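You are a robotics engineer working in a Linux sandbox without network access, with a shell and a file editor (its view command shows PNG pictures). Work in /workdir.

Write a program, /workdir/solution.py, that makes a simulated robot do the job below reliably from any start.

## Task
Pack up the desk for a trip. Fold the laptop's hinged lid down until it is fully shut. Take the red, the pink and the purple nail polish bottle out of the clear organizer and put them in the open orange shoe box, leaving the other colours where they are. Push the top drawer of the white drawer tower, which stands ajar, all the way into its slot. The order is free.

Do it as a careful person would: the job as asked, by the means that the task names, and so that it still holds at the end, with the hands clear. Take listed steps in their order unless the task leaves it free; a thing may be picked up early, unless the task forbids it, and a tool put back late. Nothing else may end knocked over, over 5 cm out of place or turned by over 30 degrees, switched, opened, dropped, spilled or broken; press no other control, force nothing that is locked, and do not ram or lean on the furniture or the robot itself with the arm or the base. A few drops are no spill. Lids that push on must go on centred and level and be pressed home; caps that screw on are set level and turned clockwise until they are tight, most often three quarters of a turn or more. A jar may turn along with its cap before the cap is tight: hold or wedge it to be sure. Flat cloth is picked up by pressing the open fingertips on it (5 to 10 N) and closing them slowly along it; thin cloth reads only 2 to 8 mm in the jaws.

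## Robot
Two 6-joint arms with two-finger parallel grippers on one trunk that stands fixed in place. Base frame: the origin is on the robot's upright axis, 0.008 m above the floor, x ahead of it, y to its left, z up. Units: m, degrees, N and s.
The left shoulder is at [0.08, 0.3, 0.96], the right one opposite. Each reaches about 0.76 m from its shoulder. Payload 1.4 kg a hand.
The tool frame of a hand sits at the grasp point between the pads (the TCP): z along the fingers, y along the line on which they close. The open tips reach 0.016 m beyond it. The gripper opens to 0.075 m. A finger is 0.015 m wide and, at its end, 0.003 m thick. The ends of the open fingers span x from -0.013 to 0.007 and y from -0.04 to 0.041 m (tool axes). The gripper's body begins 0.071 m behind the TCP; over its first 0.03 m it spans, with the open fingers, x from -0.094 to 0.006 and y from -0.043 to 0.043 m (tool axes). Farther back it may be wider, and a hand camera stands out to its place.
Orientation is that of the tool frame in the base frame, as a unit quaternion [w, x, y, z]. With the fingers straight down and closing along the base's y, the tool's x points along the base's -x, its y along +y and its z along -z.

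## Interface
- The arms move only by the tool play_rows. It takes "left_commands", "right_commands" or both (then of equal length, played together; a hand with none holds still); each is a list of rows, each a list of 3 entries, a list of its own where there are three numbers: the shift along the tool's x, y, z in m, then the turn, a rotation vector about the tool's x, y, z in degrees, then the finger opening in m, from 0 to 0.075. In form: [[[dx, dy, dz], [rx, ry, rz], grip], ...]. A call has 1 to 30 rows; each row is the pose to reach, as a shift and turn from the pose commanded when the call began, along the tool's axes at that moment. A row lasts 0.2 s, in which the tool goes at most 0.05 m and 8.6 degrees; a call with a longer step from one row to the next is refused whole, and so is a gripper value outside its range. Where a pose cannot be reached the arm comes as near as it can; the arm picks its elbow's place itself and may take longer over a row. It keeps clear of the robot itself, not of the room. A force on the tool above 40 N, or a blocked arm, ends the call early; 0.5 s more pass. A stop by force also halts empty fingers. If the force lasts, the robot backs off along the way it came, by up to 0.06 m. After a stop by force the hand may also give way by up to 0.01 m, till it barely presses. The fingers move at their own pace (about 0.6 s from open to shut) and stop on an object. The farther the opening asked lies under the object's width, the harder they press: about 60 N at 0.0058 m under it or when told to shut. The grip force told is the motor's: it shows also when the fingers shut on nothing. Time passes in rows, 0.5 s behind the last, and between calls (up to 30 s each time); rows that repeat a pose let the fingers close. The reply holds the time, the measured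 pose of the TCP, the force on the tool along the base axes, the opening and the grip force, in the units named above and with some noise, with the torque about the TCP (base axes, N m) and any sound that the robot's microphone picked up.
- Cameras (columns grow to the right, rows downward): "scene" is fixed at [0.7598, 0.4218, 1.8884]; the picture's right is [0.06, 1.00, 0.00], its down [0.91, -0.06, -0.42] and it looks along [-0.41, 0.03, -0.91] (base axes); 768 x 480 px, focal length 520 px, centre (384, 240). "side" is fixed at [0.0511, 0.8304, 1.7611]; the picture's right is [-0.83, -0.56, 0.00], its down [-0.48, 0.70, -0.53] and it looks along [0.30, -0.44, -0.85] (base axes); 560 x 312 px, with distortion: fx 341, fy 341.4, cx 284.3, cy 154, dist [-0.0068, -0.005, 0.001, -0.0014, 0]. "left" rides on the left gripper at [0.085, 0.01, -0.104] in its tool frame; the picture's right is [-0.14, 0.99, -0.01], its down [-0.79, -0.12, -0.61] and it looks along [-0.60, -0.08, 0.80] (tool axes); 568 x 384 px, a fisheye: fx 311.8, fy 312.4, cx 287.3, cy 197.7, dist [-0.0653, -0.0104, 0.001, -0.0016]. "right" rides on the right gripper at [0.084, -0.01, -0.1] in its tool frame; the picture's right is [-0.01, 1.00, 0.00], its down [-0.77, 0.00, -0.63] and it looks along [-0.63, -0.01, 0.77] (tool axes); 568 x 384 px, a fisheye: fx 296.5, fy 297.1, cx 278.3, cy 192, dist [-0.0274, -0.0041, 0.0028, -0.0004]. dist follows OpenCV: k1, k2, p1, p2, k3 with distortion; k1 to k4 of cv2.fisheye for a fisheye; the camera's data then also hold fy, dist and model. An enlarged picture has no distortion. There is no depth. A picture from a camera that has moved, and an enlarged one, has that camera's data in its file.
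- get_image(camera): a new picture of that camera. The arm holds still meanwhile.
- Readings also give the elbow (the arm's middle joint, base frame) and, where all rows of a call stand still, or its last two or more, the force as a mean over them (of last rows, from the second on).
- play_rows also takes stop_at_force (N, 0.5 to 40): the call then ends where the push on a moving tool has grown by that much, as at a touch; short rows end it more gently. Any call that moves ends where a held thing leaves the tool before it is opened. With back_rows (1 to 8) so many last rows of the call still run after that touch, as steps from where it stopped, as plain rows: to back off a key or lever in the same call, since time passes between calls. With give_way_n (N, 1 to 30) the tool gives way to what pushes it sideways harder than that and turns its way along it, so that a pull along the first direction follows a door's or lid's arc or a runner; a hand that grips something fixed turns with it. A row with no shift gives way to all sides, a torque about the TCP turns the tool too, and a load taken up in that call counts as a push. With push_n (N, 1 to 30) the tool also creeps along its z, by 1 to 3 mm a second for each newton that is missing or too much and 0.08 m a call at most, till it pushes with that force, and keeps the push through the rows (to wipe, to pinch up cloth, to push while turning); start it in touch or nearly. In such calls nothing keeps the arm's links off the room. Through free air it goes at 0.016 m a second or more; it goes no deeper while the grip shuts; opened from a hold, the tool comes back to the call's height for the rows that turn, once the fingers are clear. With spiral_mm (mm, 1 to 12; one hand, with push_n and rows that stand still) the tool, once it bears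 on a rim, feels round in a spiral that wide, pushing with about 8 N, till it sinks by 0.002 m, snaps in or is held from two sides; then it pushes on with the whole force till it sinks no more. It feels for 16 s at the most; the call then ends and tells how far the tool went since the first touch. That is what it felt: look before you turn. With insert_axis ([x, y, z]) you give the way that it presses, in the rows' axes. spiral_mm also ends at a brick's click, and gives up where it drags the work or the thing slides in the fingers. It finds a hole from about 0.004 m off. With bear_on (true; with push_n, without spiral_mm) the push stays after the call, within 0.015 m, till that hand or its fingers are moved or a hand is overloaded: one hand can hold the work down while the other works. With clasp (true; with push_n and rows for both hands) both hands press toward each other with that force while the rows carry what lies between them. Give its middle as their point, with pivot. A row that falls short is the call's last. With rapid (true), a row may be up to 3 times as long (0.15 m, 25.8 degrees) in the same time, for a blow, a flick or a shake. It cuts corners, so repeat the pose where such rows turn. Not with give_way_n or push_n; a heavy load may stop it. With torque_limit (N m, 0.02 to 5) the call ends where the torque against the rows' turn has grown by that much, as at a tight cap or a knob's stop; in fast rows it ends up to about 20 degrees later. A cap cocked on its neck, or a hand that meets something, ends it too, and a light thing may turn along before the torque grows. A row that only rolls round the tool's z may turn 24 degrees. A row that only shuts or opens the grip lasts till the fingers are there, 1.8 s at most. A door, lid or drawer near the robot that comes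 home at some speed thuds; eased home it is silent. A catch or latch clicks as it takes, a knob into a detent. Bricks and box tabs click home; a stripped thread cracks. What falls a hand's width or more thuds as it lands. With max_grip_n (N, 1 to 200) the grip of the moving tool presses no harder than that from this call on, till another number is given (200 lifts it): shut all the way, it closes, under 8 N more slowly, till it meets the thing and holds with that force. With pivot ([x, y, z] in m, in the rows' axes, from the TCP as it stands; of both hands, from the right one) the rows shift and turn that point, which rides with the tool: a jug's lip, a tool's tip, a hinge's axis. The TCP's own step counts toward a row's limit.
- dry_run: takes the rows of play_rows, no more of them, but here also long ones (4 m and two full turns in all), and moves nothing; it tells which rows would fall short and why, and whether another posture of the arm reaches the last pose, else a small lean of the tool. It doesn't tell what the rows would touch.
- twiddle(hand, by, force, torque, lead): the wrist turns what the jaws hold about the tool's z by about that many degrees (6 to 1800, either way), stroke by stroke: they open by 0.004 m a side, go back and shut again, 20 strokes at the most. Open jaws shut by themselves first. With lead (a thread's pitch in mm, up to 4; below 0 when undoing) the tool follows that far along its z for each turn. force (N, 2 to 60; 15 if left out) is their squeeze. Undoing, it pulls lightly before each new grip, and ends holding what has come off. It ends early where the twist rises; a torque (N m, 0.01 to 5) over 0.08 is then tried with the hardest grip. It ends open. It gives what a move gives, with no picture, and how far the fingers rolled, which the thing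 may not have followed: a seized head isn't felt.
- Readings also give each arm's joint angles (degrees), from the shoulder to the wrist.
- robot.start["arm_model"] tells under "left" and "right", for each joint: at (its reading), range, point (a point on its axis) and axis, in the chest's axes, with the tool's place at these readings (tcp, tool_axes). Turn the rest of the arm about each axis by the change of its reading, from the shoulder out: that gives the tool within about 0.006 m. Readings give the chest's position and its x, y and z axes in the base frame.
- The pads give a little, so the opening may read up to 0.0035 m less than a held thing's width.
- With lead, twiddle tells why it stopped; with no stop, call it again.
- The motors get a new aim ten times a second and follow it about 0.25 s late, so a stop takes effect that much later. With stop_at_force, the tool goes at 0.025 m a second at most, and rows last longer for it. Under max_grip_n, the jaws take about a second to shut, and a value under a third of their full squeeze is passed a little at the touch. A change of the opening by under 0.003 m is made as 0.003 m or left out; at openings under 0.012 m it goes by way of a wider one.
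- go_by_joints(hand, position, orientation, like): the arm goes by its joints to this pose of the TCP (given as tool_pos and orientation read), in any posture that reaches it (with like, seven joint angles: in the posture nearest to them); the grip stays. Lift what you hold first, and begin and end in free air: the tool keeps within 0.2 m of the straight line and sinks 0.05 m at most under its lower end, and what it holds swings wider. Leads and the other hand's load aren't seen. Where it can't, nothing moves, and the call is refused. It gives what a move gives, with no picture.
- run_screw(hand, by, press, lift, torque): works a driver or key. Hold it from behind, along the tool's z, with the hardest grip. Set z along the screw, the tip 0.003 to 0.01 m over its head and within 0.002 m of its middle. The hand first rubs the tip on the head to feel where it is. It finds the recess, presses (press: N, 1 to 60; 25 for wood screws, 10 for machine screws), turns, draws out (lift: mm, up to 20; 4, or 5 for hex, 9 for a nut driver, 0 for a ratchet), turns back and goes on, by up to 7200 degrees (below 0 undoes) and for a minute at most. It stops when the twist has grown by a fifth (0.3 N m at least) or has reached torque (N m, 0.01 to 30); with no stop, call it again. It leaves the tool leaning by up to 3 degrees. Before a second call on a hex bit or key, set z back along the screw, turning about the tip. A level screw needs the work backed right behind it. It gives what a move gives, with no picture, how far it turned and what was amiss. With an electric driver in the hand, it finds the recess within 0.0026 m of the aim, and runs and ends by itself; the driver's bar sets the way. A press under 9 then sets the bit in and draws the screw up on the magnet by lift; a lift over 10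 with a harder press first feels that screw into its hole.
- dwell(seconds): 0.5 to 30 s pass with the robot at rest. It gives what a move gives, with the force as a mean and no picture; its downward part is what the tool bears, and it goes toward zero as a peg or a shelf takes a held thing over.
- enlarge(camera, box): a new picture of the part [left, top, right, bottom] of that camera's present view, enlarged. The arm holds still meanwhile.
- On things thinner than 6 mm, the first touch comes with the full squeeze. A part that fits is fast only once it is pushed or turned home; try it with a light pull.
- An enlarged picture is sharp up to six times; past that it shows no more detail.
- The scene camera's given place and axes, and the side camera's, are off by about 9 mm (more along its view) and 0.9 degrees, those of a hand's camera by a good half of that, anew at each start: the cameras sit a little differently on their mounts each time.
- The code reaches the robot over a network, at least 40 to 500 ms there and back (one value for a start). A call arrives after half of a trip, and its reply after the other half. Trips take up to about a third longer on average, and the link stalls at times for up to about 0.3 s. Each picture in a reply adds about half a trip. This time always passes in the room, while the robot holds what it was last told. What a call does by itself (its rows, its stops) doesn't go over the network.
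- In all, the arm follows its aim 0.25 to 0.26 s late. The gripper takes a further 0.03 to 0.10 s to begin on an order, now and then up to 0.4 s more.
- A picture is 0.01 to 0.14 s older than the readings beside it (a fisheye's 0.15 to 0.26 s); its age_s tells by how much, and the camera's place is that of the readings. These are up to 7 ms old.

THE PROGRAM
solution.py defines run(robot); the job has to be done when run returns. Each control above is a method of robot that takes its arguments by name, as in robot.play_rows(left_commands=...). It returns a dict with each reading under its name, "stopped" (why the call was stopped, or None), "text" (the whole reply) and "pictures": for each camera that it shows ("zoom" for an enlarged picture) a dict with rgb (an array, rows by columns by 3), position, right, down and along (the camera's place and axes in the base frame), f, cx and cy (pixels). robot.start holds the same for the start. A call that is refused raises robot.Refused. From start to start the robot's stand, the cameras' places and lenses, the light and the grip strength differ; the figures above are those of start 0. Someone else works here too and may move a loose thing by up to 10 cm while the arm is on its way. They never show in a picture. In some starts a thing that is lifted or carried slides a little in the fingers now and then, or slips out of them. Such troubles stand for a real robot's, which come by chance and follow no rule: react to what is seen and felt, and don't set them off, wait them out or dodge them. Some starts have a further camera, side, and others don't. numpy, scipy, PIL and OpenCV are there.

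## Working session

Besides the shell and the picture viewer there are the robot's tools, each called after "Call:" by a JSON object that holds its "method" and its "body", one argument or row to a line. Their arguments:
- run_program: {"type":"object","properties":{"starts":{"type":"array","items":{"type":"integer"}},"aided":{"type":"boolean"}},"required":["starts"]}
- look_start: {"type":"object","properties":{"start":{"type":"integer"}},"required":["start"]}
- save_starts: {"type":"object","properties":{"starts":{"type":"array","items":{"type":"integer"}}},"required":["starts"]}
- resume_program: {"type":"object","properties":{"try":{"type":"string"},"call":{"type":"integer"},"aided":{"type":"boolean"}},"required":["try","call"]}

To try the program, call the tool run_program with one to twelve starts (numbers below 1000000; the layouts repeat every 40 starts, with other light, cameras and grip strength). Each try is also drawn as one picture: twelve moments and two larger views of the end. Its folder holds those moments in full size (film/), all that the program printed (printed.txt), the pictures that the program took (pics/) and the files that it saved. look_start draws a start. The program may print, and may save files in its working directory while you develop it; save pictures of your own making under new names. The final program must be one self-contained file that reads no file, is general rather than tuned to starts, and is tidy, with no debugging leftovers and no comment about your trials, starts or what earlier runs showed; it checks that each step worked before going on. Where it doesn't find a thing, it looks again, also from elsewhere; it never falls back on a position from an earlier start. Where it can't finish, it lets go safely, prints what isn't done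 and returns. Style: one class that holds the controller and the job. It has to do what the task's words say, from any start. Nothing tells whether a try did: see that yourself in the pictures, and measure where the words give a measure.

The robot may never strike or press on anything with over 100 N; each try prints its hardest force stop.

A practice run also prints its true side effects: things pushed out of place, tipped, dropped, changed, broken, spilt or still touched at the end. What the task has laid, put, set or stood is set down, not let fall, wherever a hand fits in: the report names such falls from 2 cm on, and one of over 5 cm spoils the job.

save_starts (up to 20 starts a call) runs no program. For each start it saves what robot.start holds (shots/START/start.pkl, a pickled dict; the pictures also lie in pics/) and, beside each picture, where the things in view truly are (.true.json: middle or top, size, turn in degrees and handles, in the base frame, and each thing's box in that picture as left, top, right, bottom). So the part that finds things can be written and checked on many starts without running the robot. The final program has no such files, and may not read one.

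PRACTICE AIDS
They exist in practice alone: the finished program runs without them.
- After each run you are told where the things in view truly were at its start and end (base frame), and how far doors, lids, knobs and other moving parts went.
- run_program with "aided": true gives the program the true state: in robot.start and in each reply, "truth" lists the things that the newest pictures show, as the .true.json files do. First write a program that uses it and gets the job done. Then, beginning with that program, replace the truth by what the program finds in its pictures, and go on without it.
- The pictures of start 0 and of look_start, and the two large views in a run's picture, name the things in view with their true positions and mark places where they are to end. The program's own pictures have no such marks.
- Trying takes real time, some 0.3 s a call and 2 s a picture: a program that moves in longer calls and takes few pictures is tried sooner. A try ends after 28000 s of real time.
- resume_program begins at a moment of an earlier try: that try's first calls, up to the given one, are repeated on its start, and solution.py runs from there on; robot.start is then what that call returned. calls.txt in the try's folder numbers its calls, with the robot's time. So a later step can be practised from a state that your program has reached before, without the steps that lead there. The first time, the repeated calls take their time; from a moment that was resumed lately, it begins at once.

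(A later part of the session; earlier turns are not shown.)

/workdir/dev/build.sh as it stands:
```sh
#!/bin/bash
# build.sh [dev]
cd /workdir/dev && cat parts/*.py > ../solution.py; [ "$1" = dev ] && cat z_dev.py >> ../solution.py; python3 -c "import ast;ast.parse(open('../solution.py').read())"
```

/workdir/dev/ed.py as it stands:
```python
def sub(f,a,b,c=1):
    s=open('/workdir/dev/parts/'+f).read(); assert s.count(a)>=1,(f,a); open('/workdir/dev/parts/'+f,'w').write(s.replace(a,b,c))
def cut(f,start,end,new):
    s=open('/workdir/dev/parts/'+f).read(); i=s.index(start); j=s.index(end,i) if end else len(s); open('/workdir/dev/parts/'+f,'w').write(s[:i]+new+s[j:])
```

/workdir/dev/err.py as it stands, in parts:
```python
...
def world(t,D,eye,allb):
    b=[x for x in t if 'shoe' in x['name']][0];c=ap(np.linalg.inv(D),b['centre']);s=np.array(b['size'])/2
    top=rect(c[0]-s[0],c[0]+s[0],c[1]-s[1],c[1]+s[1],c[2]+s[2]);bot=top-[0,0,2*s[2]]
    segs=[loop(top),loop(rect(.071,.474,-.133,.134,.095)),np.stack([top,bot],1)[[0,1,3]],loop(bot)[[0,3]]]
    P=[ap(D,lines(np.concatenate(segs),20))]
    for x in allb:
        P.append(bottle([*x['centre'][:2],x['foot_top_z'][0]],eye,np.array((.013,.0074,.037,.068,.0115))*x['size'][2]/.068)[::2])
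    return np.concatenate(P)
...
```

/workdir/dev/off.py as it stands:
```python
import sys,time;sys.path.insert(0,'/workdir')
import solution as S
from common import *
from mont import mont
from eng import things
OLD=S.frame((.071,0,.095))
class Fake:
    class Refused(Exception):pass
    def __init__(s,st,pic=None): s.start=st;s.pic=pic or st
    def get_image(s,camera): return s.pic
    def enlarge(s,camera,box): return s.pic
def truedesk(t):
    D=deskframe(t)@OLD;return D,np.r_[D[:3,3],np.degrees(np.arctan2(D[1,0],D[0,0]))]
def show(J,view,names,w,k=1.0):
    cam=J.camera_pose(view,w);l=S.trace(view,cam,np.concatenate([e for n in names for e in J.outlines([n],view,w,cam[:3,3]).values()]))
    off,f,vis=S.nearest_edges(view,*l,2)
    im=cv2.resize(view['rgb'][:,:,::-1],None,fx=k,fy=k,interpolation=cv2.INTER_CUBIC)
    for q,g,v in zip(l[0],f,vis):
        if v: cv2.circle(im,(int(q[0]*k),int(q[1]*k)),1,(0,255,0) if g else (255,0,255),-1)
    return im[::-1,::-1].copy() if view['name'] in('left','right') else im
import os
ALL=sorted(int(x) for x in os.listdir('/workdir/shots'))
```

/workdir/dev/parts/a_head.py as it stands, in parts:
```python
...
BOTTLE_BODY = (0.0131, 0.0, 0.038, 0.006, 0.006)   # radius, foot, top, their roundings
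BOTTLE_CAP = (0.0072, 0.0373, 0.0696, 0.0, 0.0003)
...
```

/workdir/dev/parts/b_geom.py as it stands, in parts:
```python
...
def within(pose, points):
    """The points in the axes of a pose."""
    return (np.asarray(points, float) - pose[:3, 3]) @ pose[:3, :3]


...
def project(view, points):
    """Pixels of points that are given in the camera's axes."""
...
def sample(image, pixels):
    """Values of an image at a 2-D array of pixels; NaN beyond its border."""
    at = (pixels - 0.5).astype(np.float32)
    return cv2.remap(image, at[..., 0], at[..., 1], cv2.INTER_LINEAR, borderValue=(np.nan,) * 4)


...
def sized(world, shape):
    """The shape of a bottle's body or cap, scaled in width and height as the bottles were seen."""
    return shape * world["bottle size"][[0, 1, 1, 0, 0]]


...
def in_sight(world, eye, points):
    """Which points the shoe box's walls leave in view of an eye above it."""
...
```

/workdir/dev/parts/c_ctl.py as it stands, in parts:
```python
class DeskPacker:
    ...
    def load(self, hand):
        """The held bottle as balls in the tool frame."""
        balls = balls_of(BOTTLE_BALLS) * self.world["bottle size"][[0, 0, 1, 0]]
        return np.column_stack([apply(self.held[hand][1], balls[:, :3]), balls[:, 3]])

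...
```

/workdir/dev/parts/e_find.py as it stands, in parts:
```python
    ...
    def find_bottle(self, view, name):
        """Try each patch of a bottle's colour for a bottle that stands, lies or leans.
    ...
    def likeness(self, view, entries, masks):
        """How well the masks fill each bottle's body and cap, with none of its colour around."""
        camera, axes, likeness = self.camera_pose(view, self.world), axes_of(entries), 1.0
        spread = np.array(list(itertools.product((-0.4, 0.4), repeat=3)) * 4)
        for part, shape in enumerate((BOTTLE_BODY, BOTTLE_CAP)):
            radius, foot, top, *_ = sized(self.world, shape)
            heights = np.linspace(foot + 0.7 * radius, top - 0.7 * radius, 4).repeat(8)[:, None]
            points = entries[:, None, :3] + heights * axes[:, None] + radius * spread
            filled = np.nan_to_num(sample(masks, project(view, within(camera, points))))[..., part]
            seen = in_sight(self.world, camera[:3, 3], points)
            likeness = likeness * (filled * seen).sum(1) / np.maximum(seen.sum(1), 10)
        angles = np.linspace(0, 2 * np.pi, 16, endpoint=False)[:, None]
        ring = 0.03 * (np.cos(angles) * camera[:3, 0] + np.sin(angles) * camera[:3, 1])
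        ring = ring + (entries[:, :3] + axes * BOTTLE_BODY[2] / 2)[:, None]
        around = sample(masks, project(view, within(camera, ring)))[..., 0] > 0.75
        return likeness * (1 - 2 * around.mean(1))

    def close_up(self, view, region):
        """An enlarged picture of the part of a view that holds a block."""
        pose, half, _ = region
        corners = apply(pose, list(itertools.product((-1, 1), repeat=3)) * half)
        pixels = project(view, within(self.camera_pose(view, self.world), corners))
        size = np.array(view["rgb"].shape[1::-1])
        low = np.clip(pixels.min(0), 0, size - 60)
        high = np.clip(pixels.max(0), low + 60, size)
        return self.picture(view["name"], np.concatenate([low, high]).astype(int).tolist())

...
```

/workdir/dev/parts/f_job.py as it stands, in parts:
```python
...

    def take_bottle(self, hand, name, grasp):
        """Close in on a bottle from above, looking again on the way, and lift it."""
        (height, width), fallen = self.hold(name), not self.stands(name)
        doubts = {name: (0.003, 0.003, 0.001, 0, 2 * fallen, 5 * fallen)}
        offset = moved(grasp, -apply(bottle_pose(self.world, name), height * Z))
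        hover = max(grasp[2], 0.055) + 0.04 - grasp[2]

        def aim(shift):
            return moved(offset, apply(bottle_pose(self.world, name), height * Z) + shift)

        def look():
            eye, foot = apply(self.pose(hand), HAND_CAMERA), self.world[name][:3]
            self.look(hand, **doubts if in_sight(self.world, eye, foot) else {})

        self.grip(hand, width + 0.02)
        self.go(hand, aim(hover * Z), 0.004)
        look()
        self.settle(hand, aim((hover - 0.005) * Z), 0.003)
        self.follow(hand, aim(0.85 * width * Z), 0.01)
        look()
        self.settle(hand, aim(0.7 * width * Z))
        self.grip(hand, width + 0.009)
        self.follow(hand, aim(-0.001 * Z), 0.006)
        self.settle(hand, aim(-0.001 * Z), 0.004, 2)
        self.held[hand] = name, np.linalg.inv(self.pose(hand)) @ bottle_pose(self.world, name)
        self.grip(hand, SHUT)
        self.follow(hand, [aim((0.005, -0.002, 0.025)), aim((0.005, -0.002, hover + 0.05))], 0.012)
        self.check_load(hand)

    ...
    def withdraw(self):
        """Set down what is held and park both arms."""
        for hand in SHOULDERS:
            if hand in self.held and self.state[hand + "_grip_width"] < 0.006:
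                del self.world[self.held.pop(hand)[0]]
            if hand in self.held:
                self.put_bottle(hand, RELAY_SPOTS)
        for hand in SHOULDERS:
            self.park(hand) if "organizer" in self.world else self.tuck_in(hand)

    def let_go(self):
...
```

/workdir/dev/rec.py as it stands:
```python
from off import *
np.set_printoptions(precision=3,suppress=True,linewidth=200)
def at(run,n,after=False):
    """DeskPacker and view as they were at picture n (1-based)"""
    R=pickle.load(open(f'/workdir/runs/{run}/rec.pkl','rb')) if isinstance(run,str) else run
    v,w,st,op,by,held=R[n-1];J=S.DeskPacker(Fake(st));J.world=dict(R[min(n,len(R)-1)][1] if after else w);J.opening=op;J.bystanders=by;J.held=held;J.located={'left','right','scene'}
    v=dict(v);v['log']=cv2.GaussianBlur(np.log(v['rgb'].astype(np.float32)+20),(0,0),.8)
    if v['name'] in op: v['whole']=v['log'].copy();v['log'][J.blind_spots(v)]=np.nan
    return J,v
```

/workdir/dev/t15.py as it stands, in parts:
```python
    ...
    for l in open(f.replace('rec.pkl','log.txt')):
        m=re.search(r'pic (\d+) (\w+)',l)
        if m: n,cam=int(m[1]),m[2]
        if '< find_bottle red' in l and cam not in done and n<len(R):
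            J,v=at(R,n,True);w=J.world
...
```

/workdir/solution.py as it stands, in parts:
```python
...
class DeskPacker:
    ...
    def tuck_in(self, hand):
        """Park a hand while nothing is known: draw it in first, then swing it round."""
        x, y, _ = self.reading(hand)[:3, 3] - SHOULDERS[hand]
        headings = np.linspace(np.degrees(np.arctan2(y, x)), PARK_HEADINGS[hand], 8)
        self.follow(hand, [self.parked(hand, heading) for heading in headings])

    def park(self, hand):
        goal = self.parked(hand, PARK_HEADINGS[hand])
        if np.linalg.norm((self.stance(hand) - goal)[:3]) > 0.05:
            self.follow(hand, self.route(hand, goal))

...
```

View /workdir/dev/m.png

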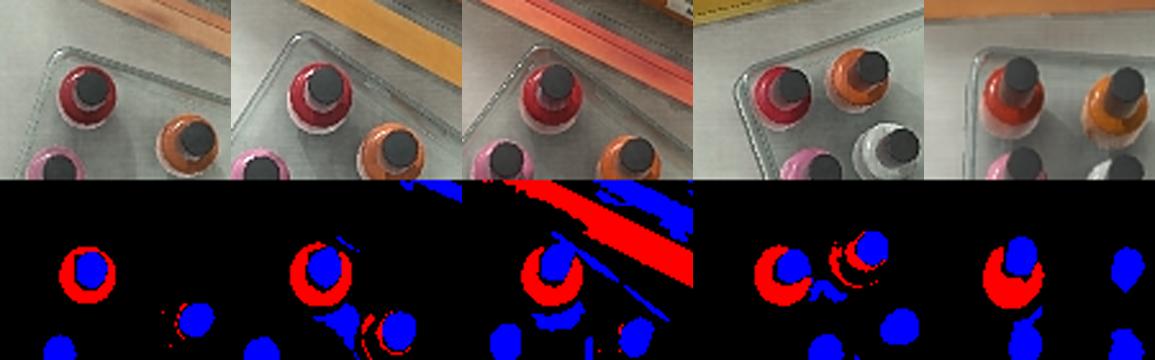

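```bash
cd /workdir/dev && cat > t17.py <<'E'
# true and best false merit in first survey pictures (scene, side) and hand confirms
from rec import *
import glob,re
T={}
for f in sorted(glob.glob('/workdir/runs/0[12]?_*/rec.pkl')):
    run=f.split('/')[-2]
    if int(run[:3])<17: continue
    R=pickle.load(open(f,'rb'));n=0;done=set()
    for l in open(f.replace('rec.pkl','log.txt')):
        m=re.search(r'pic (\d+) (\w+)',l)
        if m: n,cam=int(m[1]),m[2]
        if 'take_bottle' in l: break
        if '< find_bottle' in l and cam not in done:
            done.add(cam);J,v=at(R,n,True)
            W=next(r[1] for r in R[n:] if all(c in r[1] for c in S.POLISH))
            base={k:x for k,x in J.world.items() if k not in S.POLISH}
            for c,o in zip(S.POLISH,('pink','purple','red')):
                J.world=dict(base);m,e=J.find_bottle(v,c);ok=e is not None and np.linalg.norm((e-W[c])[:3])<.013 and not e[4]
                J.world[o]=W[c];m2,e2=J.find_bottle(v,c)
                T.setdefault((cam if cam in('scene','side') else 'hand',c),[]).append((m*ok,m2))
                if (not ok and m>.3) or m2>.4: print(run,n,cam,c,ok,round(m,2),round(m2,2),e2[[0,1,4]])
for k,a in sorted(T.items()):
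    a=np.array(a);print(k,len(a),'true',np.percentile(a[:,0],[0,10,50]).round(2),'false',np.percentile(a[:,1],[50,90,100]).round(2))
E
python3 t17.py; cp parts/e_find.py /tmp/e_old.py; python3 - <<'E'
from ed import *
cut('e_find.py','        spread = np.array(list','    def close_up','''        angles = np.linspace(0, 2 * np.pi, 12, endpoint=False)[:, None]
        ring = np.cos(angles) * camera[:3, 0] + np.sin(angles) * camera[:3, 1]
        for part, (shape, spread) in enumerate(((BOTTLE_BODY, 0.72), (BOTTLE_CAP, 0.55))):
            radius, foot, top, *_ = sized(self.world, shape)
            heights = np.linspace(foot + 0.8 * radius, top - 0.8 * radius, 3)
            points = np.hstack([(entries[:, :3] + height * axes)[:, None] + spread * radius * ring
                                for height in heights])
            filled = np.nan_to_num(sample(masks, project(view, within(camera, points))))[..., part]
            seen = in_sight(self.world, camera[:3, 3], points)
            likeness = likeness * (filled * seen).sum(1) / np.maximum(seen.sum(1), 10)
        halo = (entries[:, :3] + axes * BOTTLE_BODY[2] / 2)[:, None] + 0.03 * ring
        around = sample(masks, project(view, within(camera, halo)))[..., 0] > 0.75
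        return likeness * (1 - 2 * around.mean(1))

''')
E
./build.sh; echo; python3 t17.py
```

```text
017_start16 8 left red False 0.88 0.88 [0.17  0.087 0.   ]
017_start16 8 left pink True 0.91 0.65 [0.17  0.047 0.   ]
017_start17 8 left red True 0.91 0.67 [0.174 0.094 0.   ]
017_start17 8 left pink True 0.96 0.69 [0.181 0.051 0.   ]
017_start18 4 side pink True 0.88 0.77 [0.176 0.044 0.   ]
017_start18 4 side purple True 0.63 0.61 [0.172 0.004 0.   ]
017_start18 5 left red True 0.79 0.65 [0.189 0.096 0.   ]
017_start18 5 left pink True 0.94 0.68 [0.165 0.055 0.   ]
017_start18 5 left purple True 0.85 0.63 [0.16  0.017 0.   ]
017_start19 8 left red True 0.78 0.78 [0.158 0.081 0.   ]
017_start19 8 left pink True 0.64 0.61 [0.162 0.033 0.   ]
017_start19 8 left purple True 0.76 0.78 [ 0.17  -0.007  0.   ]
017_start22 8 left red True 0.9 0.91 [0.173 0.098 0.   ]
017_start22 8 left pink True 0.88 0.88 [0.175 0.055 0.   ]
017_start23 2 scene pink True 0.75 0.63 [0.166 0.102 0.   ]
017_start23 8 left red True 0.9 0.64 [0.174 0.097 0.   ]
017_start23 8 left pink True 0.89 0.6 [0.175 0.038 0.   ]
017_start23 8 left purple False 0.33 0.39 [ 0.16   0.009 90.   ]
017_start25 2 scene pink True 0.75 0.5 [0.191 0.105 0.   ]
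017_start25 4 side purple False 0.35 0.35 [0.179 0.01  0.   ]
017_start25 5 left red True 0.91 0.72 [0.198 0.101 0.   ]
017_start25 5 left pink True 0.94 0.59 [0.194 0.057 0.   ]
017_start25 5 left purple True 0.92 0.9 [0.175 0.022 0.   ]
017_start26 10 left purple True 0.62 0.56 [ 0.171 -0.006  0.   ]
018_start27 9 left red True 0.75 0.52 [0.148 0.089 0.   ]
018_start27 9 left pink True 0.79 0.6 [0.153 0.048 0.   ]
018_start27 9 left purple True 0.71 0.59 [ 0.17  -0.003  0.   ]
018_start28 9 left pink True 0.64 0.69 [0.183 0.047 0.   ]
018_start28 9 left purple True 0.65 0.45 [ 0.197  0.    27.628]
018_start29 2 scene red True 0.5 0.42 [0.208 0.088 0.   ]
018_start29 2 scene pink True 0.75 0.7 [0.167 0.088 0.   ]
018_start29 4 side pink True 0.49 0.43 [0.169 0.036 0.   ]
018_start29 4 side purple False 0.4 0.42 [ 0.173 -0.008  0.   ]
018_start29 5 right red True 0.65 0.54 [0.172 0.089 0.   ]
018_start29 5 right pink True 0.92 0.91 [0.163 0.043 0.   ]
018_start29 5 right purple True 0.88 0.87 [0.167 0.007 0.   ]
018_start30 4 side red True 0.78 0.73 [0.171 0.082 0.   ]
018_start30 4 side pink True 0.6 0.64 [0.169 0.036 0.   ]
018_start30 4 side purple True 0.55 0.5 [0.176 0.    0.   ]
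018_start30 11 left red True 0.88 0.89 [0.166 0.085 0.   ]
018_start30 11 left pink True 0.91 0.9 [0.168 0.044 0.   ]
018_start30 11 left purple True 0.67 0.49 [0.178 0.005 0.   ]
018_start32 4 side red True 0.83 0.83 [0.168 0.081 0.   ]
018_start32 4 side pink True 0.66 0.66 [0.167 0.039 0.   ]
018_start32 4 side purple True 0.54 0.5 [0.162 0.008 0.   ]
018_start32 5 left red True 0.79 0.76 [0.174 0.087 0.   ]
018_start32 5 left pink True 0.91 0.84 [0.168 0.044 0.   ]
018_start32 5 left purple True 0.89 0.76 [0.169 0.005 0.   ]
018_start33 8 left red True 0.89 0.9 [0.188 0.098 0.   ]
018_start33 8 left pink True 0.91 0.69 [0.194 0.054 0.   ]
018_start34 8 left red True 0.81 0.81 [0.179 0.088 0.   ]
018_start34 8 left pink True 0.88 0.5 [0.177 0.089 0.   ]
018_start34 8 left purple False 0.39 0.33 [ 0.184 -0.008 90.   ]
018_start35 8 left red True 0.68 0.61 [0.154 0.088 0.   ]
018_start35 8 left pink True 0.63 0.6 [0.153 0.046 0.   ]
018_start35 8 left purple True 0.6 0.49 [ 0.172 -0.009  0.   ]
018_start36 9 left red False 0.6 0.56 [0.173 0.098 0.   ]
018_start36 9 left pink True 0.87 0.86 [0.182 0.055 0.   ]
018_start36 9 left purple False 0.31 0.16 [ 0.167  0.017 90.   ]
018_start37 9 left red True 0.88 0.62 [0.176 0.089 0.   ]
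018_start37 9 left pink True 0.96 0.73 [0.168 0.051 0.   ]
018_start37 9 left purple True 0.74 0.65 [0.169 0.008 0.   ]
018_start38 9 left red True 0.83 0.69 [0.194 0.094 0.   ]
018_start39 9 left red False 0.71 0.75 [0.154 0.076 0.   ]
018_start39 9 left pink True 0.73 0.56 [0.163 0.03  0.   ]
018_start39 9 left purple True 0.81 0.72 [ 0.163 -0.007  0.   ]
019_start105 8 left red True 0.84 0.66 [0.198 0.096 0.   ]
019_start105 8 left pink True 0.91 0.9 [0.181 0.058 0.   ]
019_start105 8 left purple True 0.79 0.9 [0.172 0.022 0.   ]
019_start109 8 right red True 0.85 0.87 [0.163 0.085 0.   ]
019_start109 8 right pink True 0.92 0.92 [0.164 0.041 0.   ]
019_start109 8 right purple True 0.84 0.81 [0.166 0.005 0.   ]
019_start112 9 left red True 0.9 0.77 [0.171 0.086 0.   ]
019_start112 9 left pink True 0.88 0.58 [0.156 0.045 0.   ]
019_start112 9 left purple True 0.81 0.67 [0.156 0.008 0.   ]
019_start144 8 left red True 0.87 0.78 [0.164 0.089 0.   ]
019_start144 8 left pink True 0.89 0.56 [0.174 0.043 0.   ]
019_start28 9 left pink True 0.69 0.46 [0.173 0.092 0.   ]
019_start28 9 left purple True 0.72 0.54 [0.192 0.006 0.   ]
019_start51 8 left red True 0.82 0.83 [0.161 0.096 0.   ]
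019_start51 8 left pink True 0.83 0.8 [0.177 0.049 0.   ]
019_start51 8 left purple False 0.46 0.46 [ 0.174 -0.     0.   ]
019_start60 9 left red True 0.77 0.5 [0.176 0.104 0.   ]
019_start60 9 left pink True 0.53 0.58 [0.181 0.058 0.   ]
019_start60 9 left purple True 0.83 0.81 [0.187 0.014 0.   ]
019_start61 2 scene pink True 0.71 0.67 [0.173 0.027 0.   ]
019_start61 8 left red True 0.89 0.53 [0.17  0.061 0.   ]
019_start61 8 left pink True 0.92 0.93 [0.171 0.025 0.   ]
019_start61 8 left purple True 0.76 0.82 [ 0.181 -0.013  0.   ]
020_start100 8 left red True 0.79 0.62 [0.175 0.105 0.   ]
020_start100 8 left pink True 0.87 0.89 [0.181 0.059 0.   ]
020_start100 8 left purple True 0.79 0.69 [0.189 0.012 0.   ]
020_start140 2 scene red True 0.61 0.49 [0.232 0.096 0.   ]
020_start140 2 scene pink True 0.71 0.53 [0.181 0.101 0.   ]
020_start140 8 left red True 0.73 0.57 [0.189 0.095 0.   ]
020_start140 8 left pink True 0.64 0.76 [0.179 0.058 0.   ]
020_start140 8 left purple True 0.79 0.68 [0.191 0.01  0.   ]
020_start161 8 left red True 0.77 0.66 [0.146 0.068 0.   ]
020_start161 8 left pink True 0.71 0.56 [0.15  0.033 0.   ]
020_start161 8 left purple True 0.76 0.7 [ 0.156 -0.007  0.   ]
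020_start162 8 left purple False 0.4 0.4 [ 0.173 -0.02  27.104]
020_start172 10 left red True 0.79 0.73 [0.151 0.088 0.   ]
020_start172 10 left pink True 0.8 0.69 [0.162 0.04  0.   ]
020_start172 10 left purple True 0.55 0.58 [ 0.167 -0.011  0.   ]
020_start172 11 right red True 0.9 0.71 [0.16  0.089 0.   ]
020_start172 11 right pink True 0.92 0.71 [0.16  0.049 0.   ]
020_start173 4 side pink True 0.78 0.75 [0.192 0.048 0.   ]
020_start173 4 side purple True 0.61 0.58 [0.193 0.016 0.   ]
020_start173 5 right red True 0.87 0.58 [0.186 0.052 0.   ]
020_start173 5 right pink True 0.88 0.76 [0.183 0.052 0.   ]
020_start173 5 right purple True 0.91 0.77 [0.2   0.011 0.   ]
020_start184 8 left red True 0.85 0.81 [0.17  0.089 0.   ]
020_start184 8 left pink True 0.86 0.8 [0.172 0.045 0.   ]
('hand', 'pink') 37 true [0.   0.64 0.88] false [0.69 0.9  0.93]
('hand', 'purple') 37 true [0.   0.   0.71] false [0.56 0.82 0.9 ]
('hand', 'red') 37 true [0.   0.5  0.79] false [0.66 0.87 0.91]
('scene', 'pink') 36 true [0.56 0.67 0.75] false [0.   0.51 0.7 ]
('scene', 'purple') 36 true [0.54 0.67 0.75] false [0. 0. 0.]
('scene', 'red') 36 true [0.45 0.53 0.64] false [0.19 0.34 0.49]
('side', 'pink') 6 true [0.   0.25 0.63] false [0.65 0.76 0.77]
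('side', 'purple') 6 true [0.   0.   0.55] false [0.5  0.6  0.61]
('side', 'red') 6 true [0. 0. 0.] false [0.27 0.78 0.83]

017_start16 8 left red False 0.85 0.86 [0.17  0.087 0.   ]
017_start16 8 left pink True 0.89 0.63 [0.169 0.047 0.   ]
017_start17 8 left red True 0.88 0.66 [0.174 0.094 0.   ]
017_start17 8 left pink True 0.94 0.67 [0.181 0.051 0.   ]
017_start18 4 side pink True 0.87 0.76 [0.176 0.044 0.   ]
017_start18 4 side purple True 0.51 0.6 [0.172 0.004 0.   ]
017_start18 5 left red True 0.67 0.54 [0.193 0.096 0.   ]
017_start18 5 left pink True 0.92 0.68 [0.165 0.055 0.   ]
017_start18 5 left purple True 0.82 0.6 [0.177 0.008 0.   ]
017_start19 8 left red True 0.85 0.85 [0.159 0.08  0.   ]
017_start19 8 left pink False 0.59 0.6 [0.166 0.03  0.   ]
017_start19 8 left purple True 0.76 0.72 [ 0.174 -0.011  0.   ]
017_start22 8 left red True 0.89 0.74 [0.174 0.055 0.   ]
017_start22 8 left pink True 0.87 0.86 [0.175 0.055 0.   ]
017_start23 8 left red True 0.87 0.66 [0.174 0.097 0.   ]
017_start23 8 left pink True 0.87 0.57 [0.175 0.038 0.   ]
017_start25 5 left red True 0.9 0.7 [0.198 0.101 0.   ]
017_start25 5 left pink True 0.92 0.92 [0.186 0.057 0.   ]
017_start25 5 left purple True 0.93 0.91 [0.175 0.022 0.   ]
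017_start26 10 left purple True 0.68 0.56 [ 0.171 -0.006  0.   ]
018_start27 9 left red True 0.64 0.42 [0.148 0.089 0.   ]
018_start27 9 left pink True 0.77 0.79 [0.157 0.046 0.   ]
018_start27 9 left purple True 0.65 0.57 [ 0.17  -0.003  0.   ]
018_start28 9 left pink False 0.54 0.68 [0.183 0.047 0.   ]
018_start28 9 left purple True 0.48 0.44 [ 0.197  0.    27.628]
018_start29 2 scene pink True 0.66 0.49 [0.167 0.088 0.   ]
018_start29 4 side purple False 0.37 0.39 [ 0.172 -0.003  0.   ]
018_start29 5 right red True 0.74 0.61 [0.17  0.088 0.   ]
018_start29 5 right pink True 0.9 0.9 [0.163 0.043 0.   ]
018_start29 5 right purple True 0.87 0.85 [0.167 0.007 0.   ]
018_start30 4 side red True 0.75 0.62 [0.17  0.079 0.   ]
018_start30 4 side pink True 0.57 0.47 [0.172 0.037 0.   ]
018_start30 4 side purple True 0.51 0.51 [0.176 0.    0.   ]
018_start30 11 left red True 0.87 0.86 [0.166 0.085 0.   ]
018_start30 11 left pink True 0.9 0.9 [0.17  0.043 0.   ]
018_start30 11 left purple True 0.65 0.43 [ 0.19   0.002 31.28 ]
018_start32 4 side red True 0.82 0.81 [0.168 0.081 0.   ]
018_start32 4 side pink False 0.6 0.62 [0.168 0.036 0.   ]
018_start32 4 side purple True 0.49 0.47 [0.162 0.008 0.   ]
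018_start32 5 left red True 0.75 0.75 [0.174 0.087 0.   ]
018_start32 5 left pink True 0.9 0.82 [0.168 0.044 0.   ]
018_start32 5 left purple True 0.88 0.67 [0.171 0.004 0.   ]
018_start33 8 left red True 0.86 0.86 [0.188 0.098 0.   ]
018_start33 8 left pink True 0.86 0.67 [0.194 0.054 0.   ]
018_start34 8 left red True 0.71 0.82 [0.179 0.088 0.   ]
018_start34 8 left pink True 0.78 0.61 [0.177 0.089 0.   ]
018_start34 8 left purple False 0.3 0.27 [ 0.185 -0.009 90.   ]
018_start35 8 left red True 0.63 0.56 [0.154 0.088 0.   ]
018_start35 8 left pink True 0.67 0.56 [0.153 0.046 0.   ]
018_start36 9 left red False 0.67 0.67 [0.18  0.097 0.   ]
018_start36 9 left pink True 0.84 0.82 [0.182 0.055 0.   ]
018_start37 9 left red True 0.85 0.62 [0.176 0.089 0.   ]
018_start37 9 left pink True 0.94 0.73 [0.168 0.051 0.   ]
018_start37 9 left purple True 0.73 0.6 [0.169 0.008 0.   ]
018_start38 9 left red True 0.82 0.68 [0.195 0.092 0.   ]
018_start39 9 left red True 0.73 0.68 [0.154 0.076 0.   ]
018_start39 9 left pink True 0.7 0.49 [0.163 0.03  0.   ]
018_start39 9 left purple True 0.84 0.66 [ 0.166 -0.009  0.   ]
019_start105 8 left red True 0.84 0.67 [0.198 0.096 0.   ]
019_start105 8 left pink True 0.89 0.88 [0.181 0.058 0.   ]
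019_start105 8 left purple True 0.88 0.88 [0.172 0.022 0.   ]
019_start109 8 right red True 0.84 0.86 [0.163 0.085 0.   ]
019_start109 8 right pink True 0.9 0.9 [0.164 0.041 0.   ]
019_start109 8 right purple True 0.84 0.79 [0.165 0.005 0.   ]
019_start112 9 left red True 0.88 0.77 [0.171 0.086 0.   ]
019_start112 9 left pink True 0.86 0.56 [0.176 0.042 0.   ]
019_start112 9 left purple True 0.79 0.65 [0.156 0.008 0.   ]
019_start144 8 left red True 0.86 0.85 [0.164 0.089 0.   ]
019_start144 8 left pink True 0.85 0.56 [0.174 0.043 0.   ]
019_start28 9 left pink True 0.63 0.43 [0.176 0.091 0.   ]
019_start28 9 left purple True 0.62 0.54 [0.192 0.006 0.   ]
019_start51 8 left red True 0.83 0.86 [0.161 0.096 0.   ]
019_start51 8 left pink True 0.79 0.83 [0.177 0.049 0.   ]
019_start51 8 left purple False 0.44 0.44 [ 0.174 -0.     0.   ]
019_start60 9 left red True 0.83 0.43 [0.192 0.094 0.   ]
019_start60 9 left pink True 0.73 0.74 [0.181 0.058 0.   ]
019_start60 9 left purple True 0.75 0.79 [0.187 0.014 0.   ]
019_start61 2 scene pink True 0.79 0.64 [0.173 0.027 0.   ]
019_start61 8 left red True 0.88 0.6 [0.17  0.061 0.   ]
019_start61 8 left pink True 0.89 0.88 [0.171 0.025 0.   ]
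019_start61 8 left purple True 0.77 0.77 [ 0.181 -0.013  0.   ]
020_start100 8 left red True 0.79 0.62 [0.175 0.105 0.   ]
020_start100 8 left pink True 0.89 0.9 [0.181 0.059 0.   ]
020_start100 8 left purple True 0.68 0.59 [0.195 0.006 0.   ]
020_start140 2 scene red True 0.59 0.4 [0.232 0.096 0.   ]
020_start140 2 scene pink True 0.81 0.49 [0.182 0.1   0.   ]
020_start140 8 left red True 0.84 0.64 [0.189 0.095 0.   ]
020_start140 8 left pink True 0.69 0.84 [0.179 0.058 0.   ]
020_start140 8 left purple True 0.75 0.52 [ 0.182  0.016 90.   ]
020_start161 8 left red True 0.75 0.61 [0.146 0.068 0.   ]
020_start161 8 left pink True 0.83 0.53 [0.165 0.031 0.   ]
020_start161 8 left purple True 0.81 0.62 [ 0.156 -0.007  0.   ]
020_start162 8 left pink True 0.83 0.42 [0.144 0.073 0.   ]
020_start162 8 left purple False 0.39 0.39 [ 0.173 -0.02  27.104]
020_start172 10 left red True 0.77 0.78 [0.151 0.088 0.   ]
020_start172 10 left pink True 0.73 0.75 [0.153 0.048 0.   ]
020_start172 10 left purple False 0.57 0.57 [ 0.169 -0.014  0.   ]
020_start172 11 right red True 0.86 0.72 [0.16  0.089 0.   ]
020_start172 11 right pink True 0.9 0.68 [0.16  0.049 0.   ]
020_start173 4 side pink True 0.75 0.73 [0.192 0.048 0.   ]
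020_start173 4 side purple True 0.56 0.54 [0.193 0.016 0.   ]
020_start173 5 right red True 0.84 0.64 [0.2   0.093 0.   ]
020_start173 5 right pink True 0.85 0.66 [0.183 0.052 0.   ]
020_start173 5 right purple True 0.88 0.75 [0.2   0.011 0.   ]
020_start184 8 left red True 0.87 0.85 [0.17  0.089 0.   ]
020_start184 8 left pink True 0.87 0.85 [0.172 0.045 0.   ]
('hand', 'pink') 37 true [0.   0.66 0.86] false [0.68 0.9  0.92]
('hand', 'purple') 37 true [0.   0.   0.65] false [0.54 0.79 0.91]
('hand', 'red') 37 true [0.   0.52 0.83] false [0.67 0.86 0.86]
('scene', 'pink') 36 true [0.64 0.73 0.81] false [0.   0.36 0.64]
('scene', 'purple') 36 true [0.58 0.72 0.8 ] false [0. 0. 0.]
('scene', 'red') 36 true [0.56 0.62 0.75] false [0.17 0.34 0.4 ]
('side', 'pink') 6 true [0.   0.   0.47] false [0.55 0.74 0.76]
('side', 'purple') 6 true [0.  0.  0.5] false [0.49 0.57 0.6 ]
('side', 'red') 6 true [0.   0.   0.14] false [0.27 0.72 0.81]
```

```bash
cd /workdir/dev && python3 - <<'E'
from ed import *
import re,glob
sub('f_job.py','''            self.park(hand) if "organizer" in self.world else self.tuck_in(hand)
''','''            if "organizer" in self.world:
                self.park(hand)
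            else:
                self.tuck_in(hand)
''')
for f in sorted(glob.glob('parts/*.py')):
    s=re.sub(r'\n{4,}','\n\n\n',open(f).read()).strip('\n')+'\n'
    n=f[6:]
    s=('' if n[0]=='a' else '\n\n' if n[0] in 'bc' else '\n')+s
    open(f,'w').write(s)
E
./build.sh; cd ..; python3 - <<'E'
import re,ast
s=open('solution.py').read()
print(len(s.splitlines()),max(map(len,s.splitlines())),'\n\n\n\n' in s,re.findall(r'\n\n\n    .*',s),re.findall(r'[^\n]\n\n?(?:def|class) .*',s),re.findall(r' +\n',s))
t=ast.parse(s)
names=[n.name for n in ast.walk(t) if isinstance(n,ast.FunctionDef)]+[x.id for n in t.body if isinstance(n,ast.Assign) for x in ast.walk(n.targets[0]) if isinstance(x,ast.Name)]
print([n for n in names if len(re.findall(r'\b'+n+r'\b',s))<2])
E
grep -n -iE "start [0-9]|trial|debug|open\(|truth" solution.py
```

```text
1495 100 False [] ['.\n\ndef outline(places, along, inward, step):', '.\n\ndef poses_of(stances):'] []
['run', '__init__']
894:            trial = shifted(shift)
895:            camera = self.camera_pose(view, trial)
896:            edges = self.outlines(names, view, trial, camera[:3, 3])
```

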